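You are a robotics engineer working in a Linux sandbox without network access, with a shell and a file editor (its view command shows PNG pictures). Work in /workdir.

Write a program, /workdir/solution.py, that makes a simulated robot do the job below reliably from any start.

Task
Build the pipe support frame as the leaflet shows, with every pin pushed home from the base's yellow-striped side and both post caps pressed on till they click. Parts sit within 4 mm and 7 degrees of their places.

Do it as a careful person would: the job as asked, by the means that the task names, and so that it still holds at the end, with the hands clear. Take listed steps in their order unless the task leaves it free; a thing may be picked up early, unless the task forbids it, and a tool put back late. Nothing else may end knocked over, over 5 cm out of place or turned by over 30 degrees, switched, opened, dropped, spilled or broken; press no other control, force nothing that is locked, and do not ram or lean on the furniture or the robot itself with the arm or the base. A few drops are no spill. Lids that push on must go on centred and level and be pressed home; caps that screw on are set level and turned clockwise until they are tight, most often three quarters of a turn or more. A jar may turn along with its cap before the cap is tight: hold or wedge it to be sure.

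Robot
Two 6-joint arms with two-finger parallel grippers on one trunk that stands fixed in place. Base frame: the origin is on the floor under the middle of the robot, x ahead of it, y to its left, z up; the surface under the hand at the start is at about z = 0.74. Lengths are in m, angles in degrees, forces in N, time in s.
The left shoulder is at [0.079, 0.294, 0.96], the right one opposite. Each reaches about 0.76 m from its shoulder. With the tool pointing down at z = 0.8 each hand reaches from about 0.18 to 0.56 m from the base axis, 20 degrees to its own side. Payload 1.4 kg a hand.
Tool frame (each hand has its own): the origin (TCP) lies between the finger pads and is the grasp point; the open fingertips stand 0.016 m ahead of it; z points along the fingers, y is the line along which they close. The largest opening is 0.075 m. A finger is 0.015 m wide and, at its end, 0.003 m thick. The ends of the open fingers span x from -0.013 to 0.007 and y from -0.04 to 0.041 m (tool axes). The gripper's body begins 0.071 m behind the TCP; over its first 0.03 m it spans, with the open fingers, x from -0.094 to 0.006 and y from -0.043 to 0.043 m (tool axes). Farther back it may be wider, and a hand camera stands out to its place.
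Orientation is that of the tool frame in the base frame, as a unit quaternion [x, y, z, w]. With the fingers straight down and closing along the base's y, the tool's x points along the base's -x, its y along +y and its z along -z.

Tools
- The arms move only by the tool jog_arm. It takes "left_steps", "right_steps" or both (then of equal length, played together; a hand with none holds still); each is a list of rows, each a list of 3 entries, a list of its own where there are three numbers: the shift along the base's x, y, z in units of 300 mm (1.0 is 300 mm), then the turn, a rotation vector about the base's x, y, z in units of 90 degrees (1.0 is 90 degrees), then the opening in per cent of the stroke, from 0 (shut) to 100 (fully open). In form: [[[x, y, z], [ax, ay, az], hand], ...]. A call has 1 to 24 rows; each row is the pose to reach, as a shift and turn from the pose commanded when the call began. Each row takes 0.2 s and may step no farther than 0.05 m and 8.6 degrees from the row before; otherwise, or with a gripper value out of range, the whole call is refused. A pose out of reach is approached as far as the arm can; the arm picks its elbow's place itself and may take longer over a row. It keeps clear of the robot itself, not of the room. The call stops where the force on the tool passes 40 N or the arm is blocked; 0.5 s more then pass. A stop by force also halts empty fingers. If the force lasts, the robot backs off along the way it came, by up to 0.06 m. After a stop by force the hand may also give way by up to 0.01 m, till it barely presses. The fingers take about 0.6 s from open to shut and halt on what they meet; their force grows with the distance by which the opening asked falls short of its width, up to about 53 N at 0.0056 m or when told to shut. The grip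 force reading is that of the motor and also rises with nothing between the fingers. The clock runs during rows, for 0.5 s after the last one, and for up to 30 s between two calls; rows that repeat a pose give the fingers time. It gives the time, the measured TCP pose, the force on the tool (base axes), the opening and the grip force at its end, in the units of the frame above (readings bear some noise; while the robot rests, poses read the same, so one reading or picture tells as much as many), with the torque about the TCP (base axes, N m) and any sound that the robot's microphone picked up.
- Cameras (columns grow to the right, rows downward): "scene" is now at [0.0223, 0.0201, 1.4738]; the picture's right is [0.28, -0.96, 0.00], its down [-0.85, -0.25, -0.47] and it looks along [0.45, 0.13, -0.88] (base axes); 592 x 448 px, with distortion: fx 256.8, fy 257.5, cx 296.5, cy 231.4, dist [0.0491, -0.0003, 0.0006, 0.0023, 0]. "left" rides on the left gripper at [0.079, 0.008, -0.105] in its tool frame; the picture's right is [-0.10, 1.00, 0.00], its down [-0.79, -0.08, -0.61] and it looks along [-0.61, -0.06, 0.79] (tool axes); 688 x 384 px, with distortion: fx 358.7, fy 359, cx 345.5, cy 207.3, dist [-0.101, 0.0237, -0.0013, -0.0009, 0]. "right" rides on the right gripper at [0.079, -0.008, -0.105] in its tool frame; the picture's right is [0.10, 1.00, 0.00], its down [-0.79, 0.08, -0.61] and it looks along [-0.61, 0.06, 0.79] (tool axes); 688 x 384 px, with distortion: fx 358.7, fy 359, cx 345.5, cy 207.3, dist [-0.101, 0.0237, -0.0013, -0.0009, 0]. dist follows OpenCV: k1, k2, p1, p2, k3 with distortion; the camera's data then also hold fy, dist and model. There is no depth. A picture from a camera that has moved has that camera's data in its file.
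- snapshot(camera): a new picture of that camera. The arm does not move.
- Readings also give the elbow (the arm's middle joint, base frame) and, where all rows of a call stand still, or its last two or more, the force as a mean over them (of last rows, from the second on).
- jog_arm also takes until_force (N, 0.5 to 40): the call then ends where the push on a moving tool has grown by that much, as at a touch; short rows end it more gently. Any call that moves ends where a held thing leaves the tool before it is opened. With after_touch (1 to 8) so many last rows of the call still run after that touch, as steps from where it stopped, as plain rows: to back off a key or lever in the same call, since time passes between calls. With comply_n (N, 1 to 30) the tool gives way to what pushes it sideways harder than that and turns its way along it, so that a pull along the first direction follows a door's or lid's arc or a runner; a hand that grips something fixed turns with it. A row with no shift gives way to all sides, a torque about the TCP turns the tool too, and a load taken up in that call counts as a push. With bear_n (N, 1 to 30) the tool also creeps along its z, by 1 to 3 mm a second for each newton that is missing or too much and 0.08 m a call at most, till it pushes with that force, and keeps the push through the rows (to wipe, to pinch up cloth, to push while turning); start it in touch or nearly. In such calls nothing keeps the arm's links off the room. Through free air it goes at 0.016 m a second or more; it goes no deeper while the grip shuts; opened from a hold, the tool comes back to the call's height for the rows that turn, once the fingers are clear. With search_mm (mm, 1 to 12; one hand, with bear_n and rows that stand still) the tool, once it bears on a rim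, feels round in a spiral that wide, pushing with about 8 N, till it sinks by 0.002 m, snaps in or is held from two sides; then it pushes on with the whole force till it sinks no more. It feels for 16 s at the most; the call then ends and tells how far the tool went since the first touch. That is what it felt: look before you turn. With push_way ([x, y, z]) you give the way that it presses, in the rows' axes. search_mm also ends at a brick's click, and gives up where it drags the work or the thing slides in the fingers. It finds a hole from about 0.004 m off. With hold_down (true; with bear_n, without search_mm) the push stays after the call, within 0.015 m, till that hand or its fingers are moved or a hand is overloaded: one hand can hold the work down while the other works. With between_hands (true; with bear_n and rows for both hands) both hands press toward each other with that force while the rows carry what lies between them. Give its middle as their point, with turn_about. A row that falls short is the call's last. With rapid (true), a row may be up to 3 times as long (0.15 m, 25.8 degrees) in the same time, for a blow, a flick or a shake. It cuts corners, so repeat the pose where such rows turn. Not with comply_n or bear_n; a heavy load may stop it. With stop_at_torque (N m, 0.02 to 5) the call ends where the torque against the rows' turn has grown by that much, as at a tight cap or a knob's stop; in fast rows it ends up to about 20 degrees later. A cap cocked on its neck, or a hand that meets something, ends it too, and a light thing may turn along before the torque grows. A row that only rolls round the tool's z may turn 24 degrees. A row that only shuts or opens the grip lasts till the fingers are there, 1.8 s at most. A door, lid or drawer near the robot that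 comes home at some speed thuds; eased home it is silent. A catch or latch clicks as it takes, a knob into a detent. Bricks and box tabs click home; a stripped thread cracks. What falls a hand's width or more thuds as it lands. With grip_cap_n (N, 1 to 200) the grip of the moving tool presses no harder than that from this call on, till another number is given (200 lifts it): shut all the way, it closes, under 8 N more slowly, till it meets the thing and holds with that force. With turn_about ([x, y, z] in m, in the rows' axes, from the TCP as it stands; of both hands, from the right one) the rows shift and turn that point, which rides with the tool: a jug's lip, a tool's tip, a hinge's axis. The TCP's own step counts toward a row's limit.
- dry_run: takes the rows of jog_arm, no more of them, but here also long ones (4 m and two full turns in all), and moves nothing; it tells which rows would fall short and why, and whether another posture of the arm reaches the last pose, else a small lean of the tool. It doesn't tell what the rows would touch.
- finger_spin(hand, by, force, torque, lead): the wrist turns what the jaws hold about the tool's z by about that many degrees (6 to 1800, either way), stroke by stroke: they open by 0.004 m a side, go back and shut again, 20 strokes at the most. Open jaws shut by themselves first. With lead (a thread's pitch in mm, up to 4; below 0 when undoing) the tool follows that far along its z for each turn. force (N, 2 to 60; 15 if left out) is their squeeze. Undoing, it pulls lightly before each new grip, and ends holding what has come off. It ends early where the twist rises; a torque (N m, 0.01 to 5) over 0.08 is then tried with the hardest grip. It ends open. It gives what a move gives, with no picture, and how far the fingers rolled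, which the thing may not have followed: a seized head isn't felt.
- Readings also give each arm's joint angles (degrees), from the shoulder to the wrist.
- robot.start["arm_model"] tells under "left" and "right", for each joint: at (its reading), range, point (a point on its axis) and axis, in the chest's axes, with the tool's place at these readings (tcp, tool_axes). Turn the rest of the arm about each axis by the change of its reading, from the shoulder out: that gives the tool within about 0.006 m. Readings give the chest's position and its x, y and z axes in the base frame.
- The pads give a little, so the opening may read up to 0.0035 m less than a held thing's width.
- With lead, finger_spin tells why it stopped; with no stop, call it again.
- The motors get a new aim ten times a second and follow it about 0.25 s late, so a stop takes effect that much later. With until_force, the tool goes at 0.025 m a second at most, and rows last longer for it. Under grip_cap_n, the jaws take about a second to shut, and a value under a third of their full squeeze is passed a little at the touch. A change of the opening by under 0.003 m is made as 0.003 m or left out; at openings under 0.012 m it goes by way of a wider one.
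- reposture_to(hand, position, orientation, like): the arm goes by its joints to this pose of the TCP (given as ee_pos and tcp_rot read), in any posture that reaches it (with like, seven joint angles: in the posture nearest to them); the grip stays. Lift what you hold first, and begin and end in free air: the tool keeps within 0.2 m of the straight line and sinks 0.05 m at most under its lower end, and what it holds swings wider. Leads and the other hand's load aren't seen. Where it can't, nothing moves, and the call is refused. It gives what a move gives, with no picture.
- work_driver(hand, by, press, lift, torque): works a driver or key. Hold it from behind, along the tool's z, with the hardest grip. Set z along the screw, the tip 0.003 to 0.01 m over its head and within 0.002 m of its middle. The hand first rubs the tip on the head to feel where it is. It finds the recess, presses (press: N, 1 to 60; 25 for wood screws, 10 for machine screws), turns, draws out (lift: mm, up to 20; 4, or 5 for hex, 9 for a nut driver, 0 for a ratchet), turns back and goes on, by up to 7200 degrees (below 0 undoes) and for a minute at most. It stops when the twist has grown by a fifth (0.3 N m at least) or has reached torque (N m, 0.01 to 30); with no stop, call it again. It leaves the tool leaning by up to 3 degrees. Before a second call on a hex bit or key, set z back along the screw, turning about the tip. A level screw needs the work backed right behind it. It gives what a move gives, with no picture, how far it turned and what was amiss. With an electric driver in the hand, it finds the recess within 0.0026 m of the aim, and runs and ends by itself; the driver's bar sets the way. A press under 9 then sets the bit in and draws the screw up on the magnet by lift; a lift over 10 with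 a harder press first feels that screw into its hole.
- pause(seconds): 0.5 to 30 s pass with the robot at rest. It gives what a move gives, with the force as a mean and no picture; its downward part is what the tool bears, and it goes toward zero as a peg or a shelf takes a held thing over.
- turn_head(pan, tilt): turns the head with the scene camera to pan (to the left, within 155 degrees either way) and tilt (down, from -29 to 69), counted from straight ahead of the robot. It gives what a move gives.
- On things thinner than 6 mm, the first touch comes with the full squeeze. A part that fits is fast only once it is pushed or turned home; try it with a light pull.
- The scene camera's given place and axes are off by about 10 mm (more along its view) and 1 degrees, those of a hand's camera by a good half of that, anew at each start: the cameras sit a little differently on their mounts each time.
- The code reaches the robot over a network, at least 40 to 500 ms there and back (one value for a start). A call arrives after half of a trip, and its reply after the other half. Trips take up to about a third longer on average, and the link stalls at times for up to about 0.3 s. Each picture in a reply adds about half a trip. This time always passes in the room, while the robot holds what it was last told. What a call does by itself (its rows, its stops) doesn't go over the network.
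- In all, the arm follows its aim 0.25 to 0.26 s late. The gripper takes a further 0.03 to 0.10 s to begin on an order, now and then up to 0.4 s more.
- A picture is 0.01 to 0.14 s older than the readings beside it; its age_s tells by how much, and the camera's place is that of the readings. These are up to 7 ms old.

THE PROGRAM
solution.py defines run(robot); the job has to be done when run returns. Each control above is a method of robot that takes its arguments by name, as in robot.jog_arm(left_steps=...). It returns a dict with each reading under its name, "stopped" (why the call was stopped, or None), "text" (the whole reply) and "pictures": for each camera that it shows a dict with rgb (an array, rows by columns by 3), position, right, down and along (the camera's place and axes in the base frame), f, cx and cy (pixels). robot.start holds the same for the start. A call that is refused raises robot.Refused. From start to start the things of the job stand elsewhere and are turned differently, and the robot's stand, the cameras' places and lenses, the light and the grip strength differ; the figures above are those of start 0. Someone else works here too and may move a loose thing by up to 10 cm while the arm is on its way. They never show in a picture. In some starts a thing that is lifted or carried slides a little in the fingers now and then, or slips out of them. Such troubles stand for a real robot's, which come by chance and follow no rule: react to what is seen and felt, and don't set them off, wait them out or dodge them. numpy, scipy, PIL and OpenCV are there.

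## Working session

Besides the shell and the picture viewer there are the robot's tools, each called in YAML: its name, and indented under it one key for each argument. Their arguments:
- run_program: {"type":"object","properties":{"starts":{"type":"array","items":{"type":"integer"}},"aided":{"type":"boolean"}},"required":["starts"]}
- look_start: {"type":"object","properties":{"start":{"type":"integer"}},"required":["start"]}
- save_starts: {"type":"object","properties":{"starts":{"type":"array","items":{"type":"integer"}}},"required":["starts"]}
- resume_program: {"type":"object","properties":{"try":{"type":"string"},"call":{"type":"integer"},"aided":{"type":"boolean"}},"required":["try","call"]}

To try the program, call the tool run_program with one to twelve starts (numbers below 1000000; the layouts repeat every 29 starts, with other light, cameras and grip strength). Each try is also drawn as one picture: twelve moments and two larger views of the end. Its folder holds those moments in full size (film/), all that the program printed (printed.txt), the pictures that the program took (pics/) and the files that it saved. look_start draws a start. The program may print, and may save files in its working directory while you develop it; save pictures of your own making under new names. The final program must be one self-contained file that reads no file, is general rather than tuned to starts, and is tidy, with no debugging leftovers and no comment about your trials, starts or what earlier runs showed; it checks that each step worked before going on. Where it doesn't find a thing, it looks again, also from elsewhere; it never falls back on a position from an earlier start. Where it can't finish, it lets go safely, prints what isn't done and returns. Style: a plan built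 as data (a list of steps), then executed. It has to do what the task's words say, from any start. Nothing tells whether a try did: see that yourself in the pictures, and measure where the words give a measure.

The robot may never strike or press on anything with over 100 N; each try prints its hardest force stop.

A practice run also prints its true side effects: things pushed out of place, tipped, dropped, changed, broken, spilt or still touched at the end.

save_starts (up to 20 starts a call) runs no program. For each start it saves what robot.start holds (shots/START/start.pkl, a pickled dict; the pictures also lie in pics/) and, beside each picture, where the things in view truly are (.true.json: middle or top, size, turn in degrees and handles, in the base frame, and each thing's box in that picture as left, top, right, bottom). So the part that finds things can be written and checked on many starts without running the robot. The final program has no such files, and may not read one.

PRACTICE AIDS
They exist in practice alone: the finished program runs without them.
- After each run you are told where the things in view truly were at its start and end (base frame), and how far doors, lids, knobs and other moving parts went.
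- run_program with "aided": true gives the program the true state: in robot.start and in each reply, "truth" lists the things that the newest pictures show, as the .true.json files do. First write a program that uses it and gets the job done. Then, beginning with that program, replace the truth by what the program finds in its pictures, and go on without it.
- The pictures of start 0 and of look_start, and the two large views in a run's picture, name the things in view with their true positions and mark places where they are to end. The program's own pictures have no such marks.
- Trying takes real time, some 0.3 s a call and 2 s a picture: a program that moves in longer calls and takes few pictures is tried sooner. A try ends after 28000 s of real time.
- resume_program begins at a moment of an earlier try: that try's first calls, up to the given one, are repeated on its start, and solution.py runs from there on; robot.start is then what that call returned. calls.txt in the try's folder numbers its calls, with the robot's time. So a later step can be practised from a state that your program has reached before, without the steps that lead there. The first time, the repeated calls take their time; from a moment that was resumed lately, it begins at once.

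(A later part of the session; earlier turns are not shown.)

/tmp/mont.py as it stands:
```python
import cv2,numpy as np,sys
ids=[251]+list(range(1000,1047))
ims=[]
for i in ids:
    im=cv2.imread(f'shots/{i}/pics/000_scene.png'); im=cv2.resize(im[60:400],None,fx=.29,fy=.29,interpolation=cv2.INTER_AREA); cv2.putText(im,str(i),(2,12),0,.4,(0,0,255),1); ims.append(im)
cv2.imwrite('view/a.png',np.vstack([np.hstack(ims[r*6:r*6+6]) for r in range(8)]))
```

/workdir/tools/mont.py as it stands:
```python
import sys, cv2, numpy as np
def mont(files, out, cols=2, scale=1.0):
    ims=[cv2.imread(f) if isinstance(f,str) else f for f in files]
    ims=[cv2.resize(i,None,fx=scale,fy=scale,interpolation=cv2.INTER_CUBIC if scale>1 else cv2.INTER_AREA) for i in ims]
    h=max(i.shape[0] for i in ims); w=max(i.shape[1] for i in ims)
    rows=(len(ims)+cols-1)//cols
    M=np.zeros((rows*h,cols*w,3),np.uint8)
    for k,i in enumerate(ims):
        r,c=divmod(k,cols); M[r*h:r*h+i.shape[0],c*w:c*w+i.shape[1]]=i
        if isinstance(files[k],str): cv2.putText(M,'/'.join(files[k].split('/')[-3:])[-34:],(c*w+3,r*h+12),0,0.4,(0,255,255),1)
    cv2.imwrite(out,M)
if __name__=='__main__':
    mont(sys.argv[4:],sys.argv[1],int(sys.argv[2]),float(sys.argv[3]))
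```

View /workdir/view/a.png

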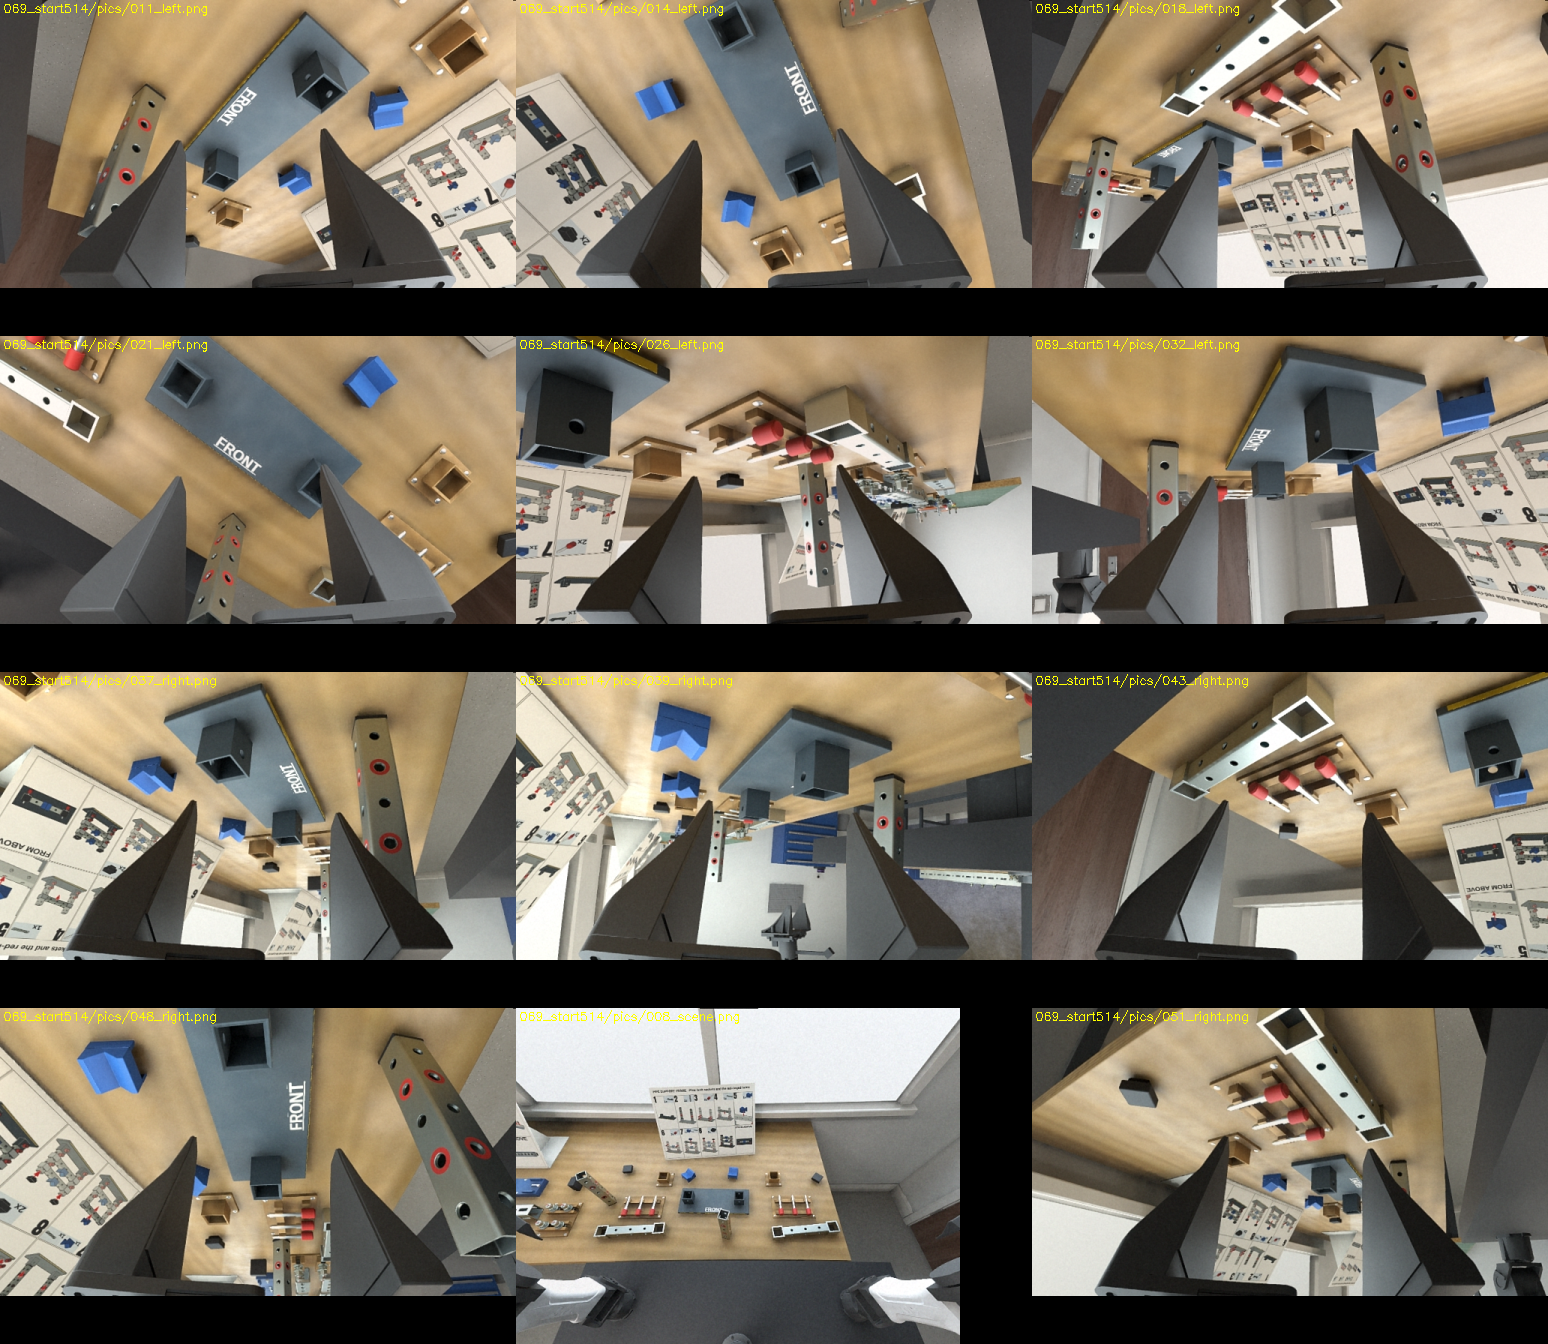

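```bash
cd /workdir; cat src/62_find.py
```

```text
# ---------------------------------------------------------------- finding things by their colours

WOOD, GREY, RED, NEAR_RED, BLUE, AMBER, DARK, BRIGHT_LINE = range(8)
NOWHERE = np.zeros(3)
SLATE = np.array([-0.04, 0, 0.03])
WEARERS = {RED: ("pin", "post"), NEAR_RED: ("pin", "post"), BLUE: ("cradle",),
           BRIGHT_LINE: ("pin", "post", "bar", "holder", "leaflet")}


def ramp(values, low, high):
    return np.clip(2 * (values - low) / (high - low) - 1, -1, 1)


def lattice(x, y, z):
    return list(itertools.product(x, y, z))


def colour_cast(picture):
    """A camera's tint, as logs by channel, going by the open grey fingers or by the robot's slate stand."""
    if picture.arm:
        camera, points, tint = MOUNTS[picture.arm.name], lattice((-25, -15, -5), (-45, 45), range(-45, -15, 3)), 0
    else:
        camera, points, tint = picture.given, lattice(range(60, 140, 10), range(-150, 151, 15), [860]), SLATE
    logs = np.log(picture.sample(picture.project(apply(inverse(camera), np.array(points) * MM))[None])[0] + 8)
    return np.median(logs - logs[:, 1:2], axis=0) - tint


def colour_maps(picture, cast, blur):
    """How much each pixel is of each colour, from -1 to 1, going by the colour of the table top."""
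    red, green, blue = np.moveaxis(np.log(picture.smooth + 8) - cast.astype(np.float32), 2, 0)
    tan = (red - blue > 0.3) & (np.abs(red - green - 0.27) < 0.23) & (green > 3.9)
    if tan.mean() < 0.03:
        return np.zeros((8, *red.shape), np.float32)
    warm = (red - blue) / np.median((red - blue)[tan])
    pink, bright = red - green - warm * np.median((red - green)[tan]), green - np.median(green[tan])
    reds = ramp(cv2.GaussianBlur(pink, (0, 0), 0.6), 0.03, 0.12)
    small, large = (np.ones((2 * int(size * blur) + 1,) * 2) for size in (1, 7))
    maps = (np.minimum(ramp(warm, 0.4, 0.75), -reds),
            np.minimum(-ramp(warm, 0.35, 0.75), ramp(warm, -1.3, -0.6)),
            cv2.dilate(reds, small),
            cv2.dilate(reds, large),
            -ramp(warm, -1.1, -0.4),
            np.minimum(ramp(warm, 0.95, 1.35), -reds),
            -ramp(bright, -0.8, 0.2),
            ramp(cv2.dilate(cv2.morphologyEx(bright, cv2.MORPH_TOPHAT, large), small), 0.08, 0.3))
    return np.array([cv2.GaussianBlur(layer, (0, 0), blur / 2) for layer in maps])


class Marks:
    """Points of a thing (mm) at which a colour shows, or with a weight below 0, doesn't.

    A point counts where both of its normals face the camera, with a cosine of `slant` at least.
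    """

    def __init__(self, colour, weight, points, first=NOWHERE, second=NOWHERE, slant=0.15):
        self.colour, self.weight, self.points, self.slant = colour, weight, np.array(points, float) * MM, slant
        self.normals = [np.broadcast_to(normal, self.points.shape) for normal in (first, second)]


def halo(colour, weight, limits, margin, count=2):
    """Marks just outside a box's outline, from whichever side it is seen."""
    limits, rows = np.array(limits, float), []
    for a, b in itertools.permutations(range(3), 2):
        for up_a, up_b, share in itertools.product((0, 1), (0, 1), (np.arange(count) + 0.5) / count):
            first, second = np.eye(3)[a] * (2 * up_a - 1), np.eye(3)[b] * (2 * up_b - 1)
            point = limits @ [1 - share, share]
            point[[a, b]] = limits[a, up_a], limits[b, up_b]
            rows.append((point + margin * (first + second), first, -second))
    return Marks(colour, weight, *map(np.array, zip(*rows)))


def post_rings():
    rows = [(apply(turn, (POST_HALF, dy, z + dz)), turn[:3, 0]) for turn in turns_about(EZ, 4) for z in RINGED_HOLES
            for dy, dz in ((-6.5, 0), (6.5, 0), (0, -6.5), (0, 6.5))]
    return Marks(RED, 3, *map(np.array, zip(*rows)), slant=0.4)


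def post_top(half):
    return lattice((-half, 0, half), (-half, 0, half), [POST_LENGTH])


LETTERING = [Marks(BRIGHT_LINE, 0.7 * side, lattice(np.arange(-30, 31, 4), (-44 * side, -38 * side), [PLATE]))
             for side in (1, -1)]
# The turns that leave a thing looking much the same.
REVERSALS = {"base": spin(EZ, 180), "post": shift(z=sum(RINGED_HOLES) * MM) @ spin(EX, 180)}
MARKS = {
    "post": [Marks(NEAR_RED, 0.5, lattice([0], [0], RINGED_HOLES)),
             Marks(BRIGHT_LINE, 1, [point for point in post_top(14) if any(point[:2])], EZ, slant=0.8),
             Marks(DARK, 0.5, lattice((-4, 4), (-4, 4), [POST_LENGTH]), EZ, slant=0.8), post_rings(),
             Marks(RED, -1, lattice([0], [0], (15, 30, 100, 170, 180))),
             Marks(GREY, 1, post_top(13.5)),
             Marks(DARK, 0.5, lattice((-10, 10), (-10, 10), [3])),
             halo(WOOD, 0.5, square(0, POST_HALF, 0, POST_LENGTH), 6)],
    "leaflet": [Marks(GREY, 1, lattice([0], (-195, 0, 195), (12, 70))),
                Marks(GREY, 1.5, lattice([0], np.arange(-200, 201, 50), (8, 40, 140, 270))),
                Marks(WOOD, 1, lattice([-12], np.arange(-200, 201, 40), [-5])),
                Marks(WOOD, 1, lattice([0], (-225, 225), (10, 35, 60)))],
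    "base": [Marks(GREY, 1, lattice((-125, 0, 125), (-42, 42), [PLATE])),
             Marks(GREY, 1, lattice(np.linspace(-133, 133, 7), (-48, 0, 48), [PLATE])),
             halo(GREY, -2, ((-140, 140), (-55, 55), (0, PLATE)), 7, 4),
             Marks(DARK, 0.5, lattice((-POST_X, POST_X), (-8, 8), (30, 50))), *LETTERING],
    "bar": [Marks(GREY, 1, lattice((-70, -25, 25, 70), [0], [BAR_HEIGHT])),
            Marks(GREY, 1, lattice((-65, -35, -15, 15, 35, 65), (-9, 9), [BAR_HEIGHT])),
            Marks(GREY, 1, lattice((-118, -100, -82, 82, 100, 118), (-18, 18), [BAR_HEIGHT])
                  + lattice((-118, 118), [0], [BAR_HEIGHT])),
            halo(GREY, -2, ((-120, 120), (-17, 17), (0, BAR_HEIGHT)), 7, 4),
            Marks(DARK, 0.5, lattice((-POST_X, POST_X), (-5, 5), [22]))],
    "rack": [Marks(RED, 3, lattice((-35, -25), (-52, 0, 52), [23])),
             Marks(RED, -1, lattice([-30], (-78, -26, 26, 78), [23])),
             Marks(GREY, 2, lattice((-10, 5, 30), (-52, 0, 52), [23])),
             Marks(WOOD, 1, lattice((0, 30), (-26, 26), [5]))],
    "holder": [Marks(AMBER, 2, lattice((-9, 9), (-9, 9), (15, 33))),
               Marks(DARK, 2, lattice((-9, 9), (-9, 9), (15, 33))),
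               halo(DARK, -2, square(0, 21, 5, 36), 6), Marks(BRIGHT_LINE, 1, lattice((-28, 28), (-28, 28), [5.5]))],
    "cradle": [Marks(BLUE, 2, lattice((-15, 15), (-13, 13), (14, 22))),
               halo(BLUE, -1, ((-22, 22), (-19.5, 19.5), (0, 30)), 4)],
    "cap": [Marks(GREY, 2, lattice((-13, 13), (-13, 13), (12, 20))),
            halo(GREY, -2, square(0, 18, CAP_PLUG - 3, CAP_HEIGHT), 5),
            Marks(DARK, 1, lattice((-13, 13), (-13, 13), (10, 16)))],
    "pin": [Marks(RED, 2, lattice((-37, -23), (-3, 3), [0])),
            halo(RED, -1, ((-PIN_TIP, PIN_HEAD), (-8, 8), (-8, 8)), 6),
            Marks(GREY, 2, lattice(np.arange(-12, 37, 6), [0], [0])),
            Marks(BRIGHT_LINE, 1, lattice(np.arange(-12, 37, 6), [0], [0]))],
}


class Sighting:
    """A picture as colours, with what is known to stand at each pixel and how far off."""

    def __init__(self, bench, picture, cast):
        self.bench, self.picture = bench, picture
        width, height = picture.size
        self.rays = picture.rays(np.mgrid[:height, :width][::-1].reshape(2, -1).T).reshape(height, width, 3)
        self.camera = self.depths = self.owners = None
        self.redraw()
        blur = max(0.7, 1.5 * MM * picture.focal[0] / (self.camera[2, 3] - TABLE + 0.05))
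        self.maps, self.glare = colour_maps(picture, cast, blur), (1 + ramp(picture.smooth[..., 1], 232, 250)) / 2

    def redraw(self):
        bench, arm = self.bench, self.picture.arm
        self.camera = bench.eye(self.picture).mean
        self.depths, self.owners = np.full(self.rays.shape[:2], np.inf), np.full(self.rays.shape[:2], -1)
        screens = bench.screens(arm) + ([(arm.tool, hand_solids(round(arm.width)), MM)] if arm else [])
        for owner, (place, solids, margin) in enumerate(screens):
            local = inverse(place) @ self.camera
            for solid in solids if solids is not SHAPES["rack"].solids else ():
                corners = apply(inverse(local), solid.corners)
                pixels = self.picture.project(corners)
                low, high = np.maximum([pixels.min(axis=0) - 12, pixels.max(axis=0) + 12], 0).astype(int)
                window = np.s_[low[1]:high[1], low[0]:high[0]] if corners[:, 2].min() > 0.02 else np.s_[:, :]
                rays = self.rays[window]
                if rays.size and corners[:, 2].max() > 0:
                    depths = 2 * solid.entry(local[:3, 3], apply(local, 2 * rays.reshape(-1, 3)), margin + 2 * MM)
                    depths = depths.reshape(rays.shape[:2])
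                    self.owners[window][depths < self.depths[window]] = owner
                    self.depths[window] = np.minimum(self.depths[window], depths)

    def read(self, thing, marks, turn, spots):
        """For a thing turned so, at each spot: how some marks agree, the share that shows, and whether any could."""
        eye = (self.camera[:3, 3] - spots - turn[:3, 3]) @ turn[:3, :3]
        facing = np.all([unit(eye) @ normal.T >= marks.slant * normal.any(axis=1) for normal in marks.normals], axis=0)
        points = apply(inverse(self.camera) @ turn, marks.points) + (spots @ self.camera[:3, :3])[:, None]
        pixels = np.rint(self.picture.project(points)).astype(int)
        inside = np.clip(pixels, 0, self.picture.size - 1)
        at = inside[..., 1], inside[..., 0]
        free = self.depths[at] > (points[..., 2] if marks.colour in WEARERS else 9)
        wearers = [i for i, other in enumerate(self.bench.things) if other.kind in WEARERS.get(marks.colour, ())]
        free &= ~np.isin(self.owners[at], wearers)
        if thing in self.bench.things:
            free |= self.owners[at] == self.bench.things.index(thing)
        shows = facing & free & (inside == pixels).all(axis=2) & (points[..., 2] > 0.02)
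        agreement = self.maps[marks.colour][at] * np.sign(marks.weight)
        if marks.colour in (WOOD, GREY):
            agreement += self.glare[at] * np.maximum(0.4 - agreement, 0)
        shares = shows / np.maximum(facing.sum(axis=1, keepdims=True), 1)
        return (agreement * shares).sum(axis=1) * abs(marks.weight), shares.sum(axis=1), facing.any(axis=1)

    def rate(self, thing, place):
        """How well the colours that show agree with a thing at place (-1 to 1), and the share of it that shows."""
        scores, shares, live = np.hstack([self.read(thing, marks, place, NOWHERE[None]) for marks in MARKS[thing.kind]])
        weights = live * np.abs([marks.weight for marks in MARKS[thing.kind]])
        return scores.sum() / max(shares @ weights, 1e-6), min(shares[0], shares @ weights / weights.sum())

    def lead(self, thing, place):
        """By how much (-2 to 2) the colours favour a thing at place over the same thing reversed."""
        if thing.kind == "base":
            return sum(self.read(thing, marks, place, NOWHERE[None])[0][0] for marks in LETTERING) / 0.7
        local = inverse(self.camera) @ place
        local = settle(self.picture, DRILLING, local, local, spread(20, (10, 10, 2))).place
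        return self.footing(local) - self.footing(local @ REVERSALS["post"])

    def footing(self, local):
        """How plainly (-1 to 1) a post's metal goes on past its first hole as it does at the foot: 24 mm, not 20."""
        face = min((local @ turn for turn in turns_about(EZ, 4)), key=lambda face: face[:3, 0] @ face[:3, 3])
        heights = POST_HOLES[0] - np.array((16, 22, 27))
        points = apply(face, np.array(lattice([POST_HALF], (-8, -4, 0, 4, 8), heights)) * MM)
        shows = self.picture.shows(points).reshape(-1, 3).all(axis=1)
        pixels = self.picture.project(points).reshape(-1, 3, 2)
        metal, between, beyond = np.swapaxes(np.log(self.picture.sample(pixels) + 8), 0, 1)
        plain = np.minimum(np.linalg.norm(pixels[:, 0] - pixels[:, 2], axis=1) / 8, 1) ** 2
        step = beyond - metal
        likeness = ((beyond + metal - 2 * between) * step).sum(axis=1) / ((step ** 2).sum(axis=1) + 0.1)
        return np.mean(shows * plain * np.clip(likeness, -1, 1))

    def likely_places(self, thing, lie, spots):
        """Unlike places whose colours suit a thing, the best first, among a lie's turns at some spots."""
        found, every = [], MARKS[thing.kind]
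        seen = self.picture.project(apply(inverse(self.camera), spots))
        spots = spots[((seen > -30) & (seen < self.picture.size + 30)).all(axis=1)]
        for turn in lie.turns():
            keys = [self.read(thing, every[key], turn, spots)[0] / every[key].weight for key in lie.keys]
            live = spots[np.max(keys, axis=0) > 0.2]
            scores = sum(self.read(thing, marks, turn, live)[0] for marks in every)
            found += [(scores[i], turn, live[i]) for i in np.argsort(-scores)[:40]]
        places, total = [], sum(abs(marks.weight) for marks in every)
        for score, turn, spot in sorted(found, key=lambda entry: -entry[0])[:1500]:
            place = pose(spot) @ turn
            unlike = (np.abs(apply(place - other, thing.shape.skin)).max() > 0.012 for other in places)
            if score > 0.15 * total and all(unlike):
                places.append(place)
                yield place
```

```bash
cd /workdir; cat src/65_survey.py; sed -n 15,45p src/25_parts.py
```

```text
# ---------------------------------------------------------------- knowing where everything is

COUNTS = {"rack": 2, "post": 2, "leaflet": 1, "base": 1, "bar": 2, "holder": 2, "cradle": 2, "cap": 2, "pin": 6}
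ORDER = "rack", "pin", "leaflet", "base", "bar", "post", "holder", "cradle", "cap", "pin"
LANDMARKS = "base", "rack", "bar"
HEAD_VIEWS = (0, 58), (12, 62), (-12, 55)
GRID = 4 * MM
CLOSE = 0.48
JOB_MARGIN = 0.23
LEAST_PATCH, WIDEST_CUT = 0.01, 0.14


@dataclass
class Lie:
    """Some ways in which a kind of thing may lie."""
    rests: list
    yaws: range
    support: float      # the share of its edges that has to show
    stride: int = 1     # how coarsely to look
    tip: float = 0.05   # how far it may tip, in degrees
    two_ways: bool = False
    keys: tuple = (0,)  # the marks of which one has to show
    tries: int = 6      # how many places are fitted
    edges: int = 40     # how many points of its edges have to be in view

    def turns(self):
        return [spin(EZ, yaw) @ rest for rest in self.rests for yaw in self.yaws]

    def doubt(self, mm):
        return spread((mm, mm, 0.3 + self.tip), (self.tip, self.tip, self.yaws.step))


@dataclass
class Find:
    worth: float
    lie: Lie
    place: np.ndarray
    found: Fit
    sure: bool

    def beats(self, likelier):
        """Whether it is clearly better than a find of the thing lying in a likelier way."""
        return self.worth > likelier.worth + (0.12 if self.sure else 0.25)


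def leaning_post(degrees):
    height = POST_LENGTH / 2 * abs(np.sin(degrees * DEG)) + POST_HALF * np.cos(degrees * DEG)
    return shift(z=height * MM) @ spin(EY, 90 - degrees) @ shift(z=-POST_LENGTH / 2 * MM)


def leaning_pin(degrees):
    return shift(z=(PIN_TIP * abs(np.sin(degrees * DEG)) + (2 if degrees > 0 else 8)) * MM) @ spin(EY, degrees)


def heaped(rests, yaw_step, support, edges, stride=1):
    """The ways to lie wholly or partly on something low, such as the base's plate, as a part may after a fall."""
    return [Lie([shift(z=PLATE * MM) @ rest], range(0, 360, yaw_step), support, stride, tip=8, tries=10, edges=edges)
            for rest in rests]


LIES = {
    "rack": [Lie([np.eye(4)], range(-3, 4, 3), 0.4)],
    "post": [Lie(RESTS["post"][:1], range(0, 90, 13), 0.5, keys=(0, 1, 2)),
             Lie([leaning_post(degrees) for degrees in (0, -15, 15, -30, 30, 45)], range(0, 360, 8), 0.58,
                 tip=8, two_ways=True)],
    "leaflet": [Lie([spin(EY, LEAFLET_LEAN)], range(-24, 25, 3), 0.5, stride=2, tip=0.5)],
    "base": [Lie([np.eye(4)], range(0, 360, 5), 0.55, stride=2, two_ways=True)],
    "bar": [Lie(RESTS["bar"][:1], range(0, 180, 4), 0.62), Lie(RESTS["bar"][1:], range(0, 180, 4), 0.66)],
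    "holder": [Lie([np.eye(4)], range(-3, 4, 3), 0.4)],
    "cradle": [Lie(RESTS["cradle"][:1], range(0, 180, 15), 0.55),
               *(Lie([rest], range(0, 360, 15), 0.6, tries=18) for rest in RESTS["cradle"][1:])],
    "cap": [Lie(RESTS["cap"][:1], range(0, 90, 15), 0.65), Lie(RESTS["cap"][1:2], range(0, 90, 15), 0.65),
            Lie(RESTS["cap"][2:], range(0, 360, 15), 0.75, tip=5)],
    "pin": [Lie([RESTS["pin"][0], *map(leaning_pin, (-15, -30, 20))], range(0, 360, 10), 0.55, tip=6)],
}
HEAPED = {"bar": heaped([spin(EY, 6) @ rest for rest in RESTS["bar"]], 6, 0.66, 250, stride=2),
          "cradle": heaped(RESTS["cradle"], 15, 0.68, 90),
          "cap": heaped(RESTS["cap"], 15, 0.85, 90),
          "pin": heaped([RESTS["pin"][0], leaning_pin(-15)], 10, 0.65, 90)}
IN_RACK = Lie([np.eye(4)], range(0, 1, 3), 0.5, tip=1)


class Surveyor:
    def __init__(self, bench):
        self.bench, self.belief = bench, bench.belief
        self.head_views, self.vacated, self.upset = itertools.cycle(HEAD_VIEWS), [], False
        self.casts = {picture.arm: colour_cast(picture) for picture in bench.lenses.values()}
        self.grid = np.array([[(x, y, TABLE) for y in np.arange(-0.8, 0.8, GRID)] for x in np.arange(0.12, 0.85, GRID)])

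    def sight(self, picture):
        return Sighting(self.bench, picture, self.casts[picture.arm])

    def map_table(self, sighting):
        """Takes the table top to be the least rectangle round its wood, which the things on it may cut into patches."""
        wood = sighting.read(None, Marks(WOOD, 1, [NOWHERE]), np.eye(4), self.grid.reshape(-1, 3))[0] > 0.3
        wood = cv2.morphologyEx(wood.reshape(self.grid.shape[:2]).astype(np.uint8), cv2.MORPH_OPEN, np.ones((5, 5)))
        patches = cv2.connectedComponents(wood)[1]
        wood &= np.bincount(patches.flat)[patches] > LEAST_PATCH / GRID ** 2
        if not wood.any():
            raise Setback("the table isn't to be seen")
        groups = wood * cv2.connectedComponents(cv2.dilate(wood, np.ones((int(WIDEST_CUT / GRID),) * 2)))[1]
        top = self.grid[groups == 1 + np.bincount(groups.flat)[1:].argmax(), :2]
        self.bench.table_edges = ConvexHull(cv2.boxPoints(cv2.minAreaRect(top.astype(np.float32)))).equations

    def fence_off(self):
        """Keeps the hands off the other job, which lies beyond the left rack."""
        end = max(self.bench.place(rack)[1, 3] for rack in self.bench.of_kind("rack")) + JOB_MARGIN
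        self.bench.table_edges = np.vstack([self.bench.table_edges, (0, 1, 0.04 - end)])
        self.bench.keep_out = [(np.eye(4), np.array([((0, 1), (end, 1), (TABLE, TABLE + 0.06)),
                                                     ((0.35, 1), (end + 0.15, 1), (TABLE, TABLE + 0.3))]))]

    def candidates(self, sighting, thing):
        """For each way in which the thing may lie, the likeliest first: that way, and places that its colours suit."""
        if thing.kind == "pin":
            seats = [self.bench.place(rack) @ seat for rack in self.bench.of_kind("rack") for seat in RACK_SEATS]
            yield IN_RACK, [seat for seat in seats if np.prod(sighting.rate(thing, seat)) > 0.1]
            if len(self.bench.of_kind("post")) < COUNTS["post"]:
                return
        kinds = "base", "bar", "holder", thing.kind, {"holder": "rack", "post": "pin"}.get(thing.kind)
        others = [other for other in self.bench.things if other is not thing and other.kind in kinds]
        obstacles = Obstacles([(shift(z=-2.5 * MM) @ place, bulk) for place, bulk in self.bench.bodies(others)])
        core = 0.85 * thing.shape.skin
        for lie in LIES[thing.kind] + (HEAPED.get(thing.kind, []) if self.upset and sighting.picture.arm else []):
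            spots = self.grid[::lie.stride, ::lie.stride].reshape(-1, 3)
            places = sighting.likely_places(thing, lie, spots[self.bench.table_room(spots) > -0.03])
            apart = (place for place in places if obstacles.room([(place[None], core, 0)])[0] > -2 * MM)
            as_before = [self.bench.place(thing)] if thing.lie is lie and thing.kind in GRIPS else []
            places = itertools.chain(as_before, itertools.islice(apart, lie.tries))
            turns = (np.eye(4), REVERSALS[thing.kind]) if lie.two_ways else (np.eye(4),)
            yield lie, (place @ turn for place in places for turn in turns)

    def appraise(self, sighting, thing, lie, place):
        """Fits a thing near a place that its colours suit; gives None if the picture doesn't bear it out."""
        bench, picture, camera = self.bench, sighting.picture, sighting.camera
        sight = place[:3, 3] - camera[:3, 3]
        cov = lie.doubt(3 * lie.stride) + block_diag(np.outer(sight, sight) / 80 ** 2, spread(0, (0.7, 0.7, 0))[3:, 3:])
        bench.screen_off(picture, camera, bench.screens(picture.arm, [thing]), place, thing.shape, 20)
        shape = FULL_RACK if thing.kind == "rack" else thing.shape
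        found = fit(picture, shape, inverse(camera) @ place, in_axes(place, cov))
        score, share = sighting.rate(thing, camera @ found.place)
        close = bool(picture.arm) and np.linalg.norm(sight) < CLOSE
        needed = lie.support * (1 if picture.arm else 0 if lie is IN_RACK else 0.9)
        if share > 0.4 and score > 0.3 and found.support >= needed and found.points > lie.edges:
            lead = sighting.lead(thing, camera @ found.place) if lie.two_ways else 0
            sure = close and share > 0.6 and (lead > 0.3 or not lie.two_ways)
            return Find(found.worth + 0.5 * score + 0.3 * share + 0.2 * min(lead, 0), lie, place, found, sure)

    def search(self, sighting, thing):
        """Puts a thing where a picture shows it best; gives whether it does show it."""
        best, rivals, known = None, [], thing in self.bench.things and thing.kind != "leaflet"
        for lie, places in self.candidates(sighting, thing):
            finds = [find for place in places if (find := self.appraise(sighting, thing, lie, place))]
            fair = [find for find in finds
                    if (find.sure or not known or gap(find.place, self.bench.place(thing))[0] < 0.015)
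                    and all(find.beats(rival) for rival in rivals if gap(find.place, rival.place)[0] < 0.04)]
            rivals += finds
            find = max(fair, key=lambda find: find.worth, default=None)
            if find and (not best or find.beats(best)):
                best = find
            if best and (best.worth > (1.55 if best.sure else 1.3) or lie is IN_RACK):
                break
        if best and (best.sure or not known):
            self.bench.put(thing, None, best.place, in_axes(best.place, best.lie.doubt(30)))
            guess = self.bench.eye(sighting.picture).inverse() @ self.bench.guess(thing)
            self.belief.learn(guess, best.found, FIT_FLOOR if best.sure else spread(2, 1.5))
            thing.lie, thing.credit = best.lie, int(best.sure or thing.kind in ("rack", "leaflet"))
            sighting.redraw()
        return bool(best)

    def review(self, sighting, thing):
        """Checks a thing against a picture. One that isn't sure is found afresh from close by, or given up."""
        place = self.bench.place(thing)
        score, share = sighting.rate(thing, place)
        close = sighting.picture.arm and np.linalg.norm((sighting.camera - place)[:3, 3]) < CLOSE
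        if share > 0.7 and score < 0.1 and (close or not sighting.picture.arm):
            thing.credit = min(thing.credit, 0) - 1
        if share > 0.7 and thing.credit < 1 and (close or thing.kind == "leaflet") and not self.search(sighting, thing):
            thing.credit -= 1
            if thing.credit < -2:
                self.vacated.append(place[:3, 3])
                self.bench.lose(thing)
                sighting.redraw()

    def scan(self, sighting, kinds=ORDER):
        """Checks the things of some kinds against a picture, and looks in it for those that are missing."""
        for kind in kinds:
            for thing in self.bench.of_kind(kind):
                if thing.parent is None and (kind not in ("rack", "holder") or thing.credit < 1):
                    self.review(sighting, thing)
            while sum(thing.credit >= 0 for thing in self.bench.of_kind(kind)) < COUNTS[kind]:
                if not self.search(sighting, Thing(kind)):
                    break
            if sum(thing.credit > 0 for thing in self.bench.of_kind(kind)) >= COUNTS[kind]:
                for thing in self.bench.of_kind(kind):
                    if thing.credit < 1:
                        self.bench.lose(thing)
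                        sighting.redraw()

    def unknown(self):
        """The layer over the table in which things may stand unseen, and distances to look from."""
        posts = self.bench.of_kind("post")
        tall = sum(post.credit > 0 or self.bench.place(post)[2, 2] > 0.9 for post in posts) < COUNTS["post"]
        layer = np.array([((0.17, 1), (-1, 1), (TABLE, TABLE + (POST_LENGTH * MM if tall else 0.04)))])
        return [(np.eye(4), layer)], np.array((0.36, 0.43) if tall else (0.27, 0.33))

    def overview(self):
        pan, tilt = next(self.head_views)
        self.bench.robot.turn_head(pan=pan, tilt=tilt)
        return self.sight(self.bench.snap())

    def first_look(self):
        """Takes both hands up and aside, and finds what the scene camera can."""
        for arm in self.bench.arms:
            if not arm.parked:
                arm.glide(shift(z=max(0, 0.99 - arm.tool[2, 3])) @ arm.tool)
                arm.swing(arm.solve(arm.parking))
        sighting = self.overview()
        self.map_table(sighting)
        self.scan(sighting, ["rack"])
        if self.bench.of_kind("rack"):
            self.fence_off()
        self.scan(sighting)
        for kind in ("rack", "base", "leaflet"):
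            if len(self.bench.of_kind(kind)) < COUNTS[kind]:
                raise Setback(f"a {kind} isn't to be seen")

    def calibrate(self):
        """Lets each hand's camera look at the bench from unlike postures, which shows the flaws of its arm."""
        bench = self.bench
        base = bench.of_kind("base")[0]
        for arm in bench.arms:
            bench.other(arm).park()
            rack = max(bench.of_kind("rack"), key=lambda thing: arm.side * bench.place(thing)[1, 3])
            visited, pictures, seen = [], [], 0
            for target in (base, base, rack, base, rack, base):
                layer, distances = self.unknown()
                tools = bench.viewpoints(arm, bench.place(target)[:3, 3], distances + 0.04, layer)
                joints = arm.solve(tools)
                if visited:
                    novelty = np.linalg.norm(joints[:, None] - visited, axis=2).min(axis=1)
                else:
                    novelty = -np.linalg.norm(joints - arm.joints, axis=1)
                if len(tools):
                    arm.travel(tools[novelty.argmax()], layer)
                visited.append(arm.joints)
                pictures.append(bench.snap(arm))
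                if bench.measure(pictures[-1], target):
                    seen += 1
                    for thing in bench.things:
                        if thing is not target and thing.kind in LANDMARKS:
                            bench.measure(pictures[-1], thing)
            bench.measure_hand(arm, pictures)
            if seen < 3:
                raise Setback(f"the {arm.name} hand's camera doesn't find the base")
        bench.caution = 1

    def peer_at(self, shape, place):
        """Scans a hand's picture from where as much as can be of a shape at place would show."""
        bench, point = self.bench, apply(place, shape.skin.mean(axis=0))
        there = [thing for thing in bench.things if thing.shape is shape and gap(bench.place(thing), place)[0] < MM]
        views, (layer, distances) = [], self.unknown()
        for arm in bench.arms:
            picture, screens = bench.lenses[arm.name], bench.screens(arm, there)
            tools = bench.viewpoints(arm, point, distances, layer) if arm.side * point[1] > -0.1 else []
            for tool in tools:
                camera = tool @ self.belief.means[arm, "camera"]
                bench.screen_off(picture, camera, screens, place, shape)
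                share = Outline(picture, shape, inverse(camera) @ place).share
                views.append((share - 0.3 * gap(tool, arm.tool)[0] + 0.15 * bench.rng.random(), arm, tool))
        if views:
            _, arm, tool = max(views, key=lambda view: view[0])
            bench.other(arm).park()
            arm.reopen(STROKE)
            arm.travel(tool, layer)
            picture = bench.snap(arm)
            for thing in bench.things:
                if thing.credit > 0 and thing.kind != "leaflet":
                    if bench.measure(picture, thing) is False and thing.loose:
                        thing.distrust()
            self.scan(self.sight(picture), [kind for kind in ORDER if kind != "leaflet"])

    def look_closer(self):
        """Looks at each thing that isn't sure from close by, and then all over the table while a part is missing."""
        bench = self.bench
        sweep = self.grid[33::45, ::55].reshape(-1, 3)
        sweep = sorted(sweep[bench.table_room(sweep) > -0.03], key=lambda point: point[1])
        tries = Counter()
        for _ in range(40):
            unsure = [thing for thing in bench.things if thing.credit < 1 and tries[thing] < 4]
            if unsure:
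                hand = min(bench.arms, key=lambda arm: arm.parked).tool
                thing = min(unsure, key=lambda thing: gap(bench.place(thing), hand)[0])
                tries[thing] += 1
                self.peer_at(thing.shape, bench.place(thing))
            elif sweep and any(len(bench.of_kind(kind)) < COUNTS[kind] for kind in (*GRIPS, "holder")):
                self.peer_at(SHAPES["cap"], pose((self.vacated or sweep).pop()))
            else:
                break
        self.vacated = []

    def look_round(self):
        """Takes stock anew after a setback, in which a part may have fallen."""
        self.upset = True
        self.scan(self.overview())
        self.look_closer()
CAP_PLUG, CAP_HEIGHT, PLUG_WIDTH = 9, 23, 25
RACK_SEATS = [shift(0, y * MM, 0.023) for y in (-52, 0, 52)]
LEAFLET_LENGTH, LEAFLET_LEAN = 297, 20


def square(x, half, low, high):
    return (x - half, x + half), (-half, half), (low, high)


def base_shape():
    """Origin under the plate's middle, x along it, the striped side towards -y."""
    s = Shape(4, ((-140, 140), (-55, 55), (0, PLATE)),
              *[square(x, SOCKET_HALF, PLATE, SOCKET_TOP) for x in (-POST_X, POST_X)])
    s.solids.append(box((-140, 140), (-55, 55), (2, PLATE)))
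    s.frame((0, 0), (140, 55), PLATE, 1, radius=0.5)
    s.line((-140, 55, 2), (140, 55, 2), -EZ, EY, 0.5, BLUER)
    for way in (-1, 1):
        s.line((-131, -55.5, 7 + 3.5 * way), (131, -55.5, 7 + 3.5 * way), -EY, way * EZ, 0, YELLOWER, s.DECAL)
        s.line((131 * way, -55.5, 3.5), (131 * way, -55.5, 10.5), -EY, way * EX, 0, YELLOWER, s.DECAL)
    for x in (-POST_X, POST_X):
        s.line((1.4 * x, -55, 2), (1.4 * x, 55, 2), -EZ, np.sign(x) * EX, 0.5, BLUER)
        s.tube((x, 0), SOCKET_HALF, 16, PLATE, 54)
        s.tube((x, 0), SOCKET_HALF, SOCKET_HALF - 1, 54, SOCKET_TOP)
        s.frame((x, 0), SOCKET_HALF, SOCKET_TOP, 1)
        s.frame((x, 0), SOCKET_HALF, PLATE, 1)
        s.frame((x, 0), 16, 54.3, 1, -1)
        s.uprights((x, 0), SOCKET_HALF, PLATE, SOCKET_TOP)
        for side in (-1, 1):
            s.circle((x, side * SOCKET_HALF, PLATE + POST_HOLES[0]), side * EY, HOLE)
    return s
```

```bash
cd /workdir; cat src/85_plan.py; sed -n 60,135p src/78_build.py; grep -n "credit" src/7*.py src/8*.py
```

```text
# ---------------------------------------------------------------- the plan

@dataclass
class Step:
    name: str
    action: object
    recovery: tuple     # what is done before each new try
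    tries: int = 8


def make_plan(builder, surveyor):
    afresh = builder.let_go, surveyor.look_round
    return [Step("find the parts", surveyor.first_look, ()),
            Step("calibrate the arms", surveyor.calibrate, (builder.let_go, surveyor.first_look)),
            Step("look at each part from close by", surveyor.look_closer, afresh),
            Step("set the base up with its striped side to the robot", builder.set_up_base, afresh),
            *(Step(f"fit the {slot.name}", partial(builder.mount, slot), (*afresh, builder.set_up_base))
              for slot in builder.slots),
            *(Step(f"check the {slot.name}", partial(builder.mount, slot), afresh)
              for kind in ("pin", "cradle") for slot in builder.slots if slot.kind == kind),
            Step("clear the hands", builder.let_go, ())]


def attempt(step, setbacks):
    """Carries a step out, starting afresh after each setback; gives whether it is done."""
    for count in range(step.tries):
        try:
            for action in (*(step.recovery if count else ()), step.action):
                action()
            return True
        except setbacks as why:
            print(f"{step.name}: {why}")
    return False


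def run(robot):
    bench = Bench(robot)
    plan = make_plan(Builder(bench, leaflet_slots()), Surveyor(bench))
    setbacks = Setback, robot.Refused, np.linalg.LinAlgError
    for index, step in enumerate(plan):
        if not attempt(step, setbacks):
            attempt(plan[-1], setbacks)
            print("Not done: " + "; ".join(step.name for step in plan[index:]))
            return
    print("The frame is built.")

    def leaders(self, slot):
        return [leader.part for leader in slot.led_by] or [self.base]

    def around(self, slot):
        return [self.base, *(leader.part for leader in slot.led_by)]

    # ------------------------------------------------------------ getting ready

    def ease(self, place):
        """What the hardest places would cost the hands with the base standing at place; inf if one is out of reach."""
        loose = [thing for thing in self.bench.things if thing.loose]
        arms, standing = self.bench.arms, [(place, self.base.shape.bulk)]
        room = self.bench.gap_to_fixtures(self.base, place)
        total = 0 if room > BERTH else EASY * BERTH / room if room > BERTH / 2 else np.inf
        for slot in self.slots:
            goal, way, grips = place @ slot.place, place[:3, :3] @ slot.way, GRIPS[slot.kind]
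            if slot.kind != "cap" and np.isfinite(total):
                obstacles = self.bench.obstacles(but=[self.base, *loose], more=standing)
                total += min((put_costs(arm, grips, goal @ grips.twins, way, slot.travel, obstacles, grips.costs < 1.8)
                              + grips.costs[:, None]).min() for arm in arms)
            if slot.kind == "pin" and np.isfinite(total):
                pushes = PUSHES["pin"]
                goals = goal @ pushes.twins
                costs = (put_costs(arm, pushes, goals, way, 0.02, obstacles, pushes.every) for arm in arms)
                total += 0 if any(np.isfinite(cost).any() for cost in costs) else np.inf
            standing.append((goal, SHAPES[slot.kind].bulk))
        return total

    def sites(self):
        """The poses (x, y, yaw) in which the frame can be built: the easy ones first, and first of all the base's."""
        place = self.bench.place(self.base)
        own = [(*place[:2, 3], heading(place))] if abs(wrap(heading(place) + 90)) < 30 else []
        middle = np.mean([self.bench.place(rack)[1, 3] for rack in self.bench.of_kind("rack")])
        side, hard = np.sign(middle), []
        for site in own + [(x, middle + side * y, -90 - side * skew) for x, y, skew in SITES]:
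            cost = self.ease(flat_pose(*site))
            if cost < EASY:
                yield site
            elif np.isfinite(cost):
                hard.append((cost, site))
        yield from (site for _, site in sorted(hard))

    def set_up_base(self):
        """Brings the base's striped side round to the robot, with free room about it."""
        if any(slot.part for slot in self.slots):
            return
        mover = Mover(self.bench, self.base)
        for site in self.sites():
            hauls = [] if mover.stands_at(site) else mover.plan(site)
            if hauls is not None:
                break
        else:
            raise Setback("the hands can't bring the base to where there is room to build")
        self.work_area = [(flat_pose(*site), WORK_AREA)]
        self.clear(mover.swept(hauls))
        for haul in hauls:
            mover.haul(haul)
        if not mover.stands_at(site):
            raise Setback("the base hasn't reached its place")

    # ------------------------------------------------------------ bringing a part

    def costs_at(self, slot, but):
        """What each arm's holds cost at the slot, by hold and twin. An arm that has failed there costs more."""
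        grips, least = GRIPS[slot.kind], 0 if self.tight else LEEWAY
        return {arm: put_costs(arm, grips, self.goal(slot) @ grips.twins, self.way(slot), slot.travel,
                               self.bench.obstacles(arm, but, arms=False), grips.every, least) + 2 * slot.tried_by[arm]
                for arm in self.bench.arms}

    def best_grasp(self, slot, parts, costs, but=()):
        later = {arm: cost.min(axis=1) for arm, cost in costs.items()}
        grasps = filter(None, (self.choose(part, later, but=but) for part in parts))
        return min(grasps, key=lambda g: g.cost + 3 * gap(self.bench.place(g.part), self.goal(slot))[0], default=None)

    def room_for(self, slot, arm, hold, costs):
src/70_handle.py:128:            part.credit = -1
src/75_base.py:170:            self.base.credit = 0
src/78_build.py:232:            self.base.credit = 0
```

```bash
cd /workdir; D=runs/069_start514/pics; tools/py tools/mont.py view/a.png 3 0.7 $D/069_left.png $D/072_left.png $D/074_left.png $D/077_left.png $D/082_left.png $D/085_left.png $D/092_left.png $D/097_left.png $D/108_left.png; cat tools/svlog.py tools/svrep.py | head -80; ls tools
```

```text
# dev: trace of the survey; report against the truth when aided
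_rate=Sighting.rate; RATED=[0,0]
def rate(self,thing,place):
    r=_rate(self,thing,place); RATED[:]=r; return r
Sighting.rate=rate
_fit=fit; LASTFIT=[None]
def fit(*a,**k):
    LASTFIT[0]=_fit(*a,**k); return LASTFIT[0]
_appraise=Surveyor.appraise; TRIED=[]
def appraise(self,s,thing,lie,place):
    r=_appraise(self,s,thing,lie,place); f=LASTFIT[0]
    TRIED.append((f.worth+.5*RATED[0]+.3*RATED[1],f'{xyz(place)} y{heading(place):.0f} t{np.degrees(np.arccos(place[2,2].clip(-1,1))):.0f} n{f.points} sup {f.support:.2f} sur {f.surprise:.0f} col {RATED[0]:.2f} sh {RATED[1]:.2f} {"ok" if r else "no"}'))
    return r
Surveyor.appraise=appraise
_search=Surveyor.search
def search(self,s,thing):
    TRIED.clear(); old=thing in self.bench.things; r=_search(self,s,thing)
    if r or old or TRIED: note('  search',s.picture.call+1,thing.kind,'old' if old else 'new','FOUND c%d'%thing.credit if r else 'none',' | '.join(t for _,t in sorted(TRIED,reverse=True)[:2]))
    return r
Surveyor.search=search
_review=Surveyor.review
def review(self,s,thing):
    c=thing.credit; P=self.bench.place(thing); _review(self,s,thing)
    if thing.credit<c: note('  review',thing.kind,xyz(P),c,'->',thing.credit,np.round(_rate(s,thing,P),2))
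Surveyor.review=review
traced(Surveyor,'peer_at',lambda s,sh,p:f'{[k for k,v in SHAPES.items() if v is sh][0]} {xyz(p)}')
def report(bench):
    T=[]
    for n,k,r in CALLS[::-1]:
        for t in r.get('truth',[]):
            if t['name'] in KIND and not any(u['name']==t['name'] and np.linalg.norm(np.subtract(u['centre'],t['centre']))<.015 for u in T): T.append(t)
    if not T: return
    out=[]; used=set(); mid=lambda th:apply(bench.place(th),EZ*MID[th.kind])
    off=np.median([min((t['centre']-mid(th) for t in T if KIND[t['name']]==th.kind),key=np.linalg.norm,default=np.zeros(3)) for th in bench.things if th.kind in MID],axis=0)
    for th in bench.things:
        if th.kind in MID:
            P=bench.place(th); c=mid(th)+off; d,i=min([(np.linalg.norm(t['centre']-c),i) for i,t in enumerate(T) if KIND[t['name']]==th.kind],default=(9,0))
            if d>.03: out.append(f'FALSE {th.kind} {c.round(2).tolist()}'); continue
            used.add(i); per={'base':360,'post':90,'bar':180,'cradle':180,'cap':90,'pin':360}[th.kind]
            dy=wrap(heading(P)-90*(th.kind=='pin')-T[i]['yaw'],per); tilt=np.degrees(np.arccos(P[2,0 if th.kind=='pin' else 2].clip(-1,1)))
            if d>.006 or abs(dy)>4 or abs(tilt-T[i]['tilt'])>4: out.append(f'{th.kind} d{d/MM:.0f} y{dy:.0f} t{tilt:.0f}/{T[i]["tilt"]}')
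    out+=[f'MISS {KIND[t["name"]]} {np.round(t["centre"],2).tolist()}' for i,t in enumerate(T) if i not in used]
    out+=[f'{k}:{len(bench.of_kind(k))}' for k in COUNTS if len(bench.of_kind(k))!=COUNTS[k]]+([f'unsure {u}'] if 0<len(u:=[t.kind for t in bench.things if t.credit<1])<6 else [])
    R=[bench.place(t)[:2,3] for t in bench.of_kind('rack')]
    out+=[f'FALSE holder {xyz(bench.place(h))}' for h in bench.of_kind('holder') if min(np.linalg.norm(np.abs(bench.place(h)[:2,3]-r)-[.13,.066]) for r in R)>.006]
    _print('survey',(off/MM).round(0),sum(n=='snapshot' for n,_,_ in CALLS),'pics','; '.join(out)); note('survey',out)
_plan=make_plan
def make_plan(b,s):
    p=_plan(b,s); return p[:3]+[Step('report',lambda:report(b.bench),())]+p[3:]
aided.py
build.sh
cal1.py
cal2.py
cal3.py
caprp.py
crop.py
dev.py
dims.py
dims2.py
dims3.py
dims4.py
drop.py
dry.py
dv
ed.py
explib.py
fetch.py
fing.py
flip.py
fo.py
fv.py
jl.py
kin.py
lay.py
lg.py
lint.py
mc.py
mk.sh
mont.py
moved.py
n
old_70_build.txt
py
res.py
rl.py
rp.py
scn.py
show.py
sim.py
sitemc.py
stiff.py
sv.py
svlog.py
svonly.py
svrep.py
t1.py
t2.py
t3.py
t4.py
tail.py
top.py
```

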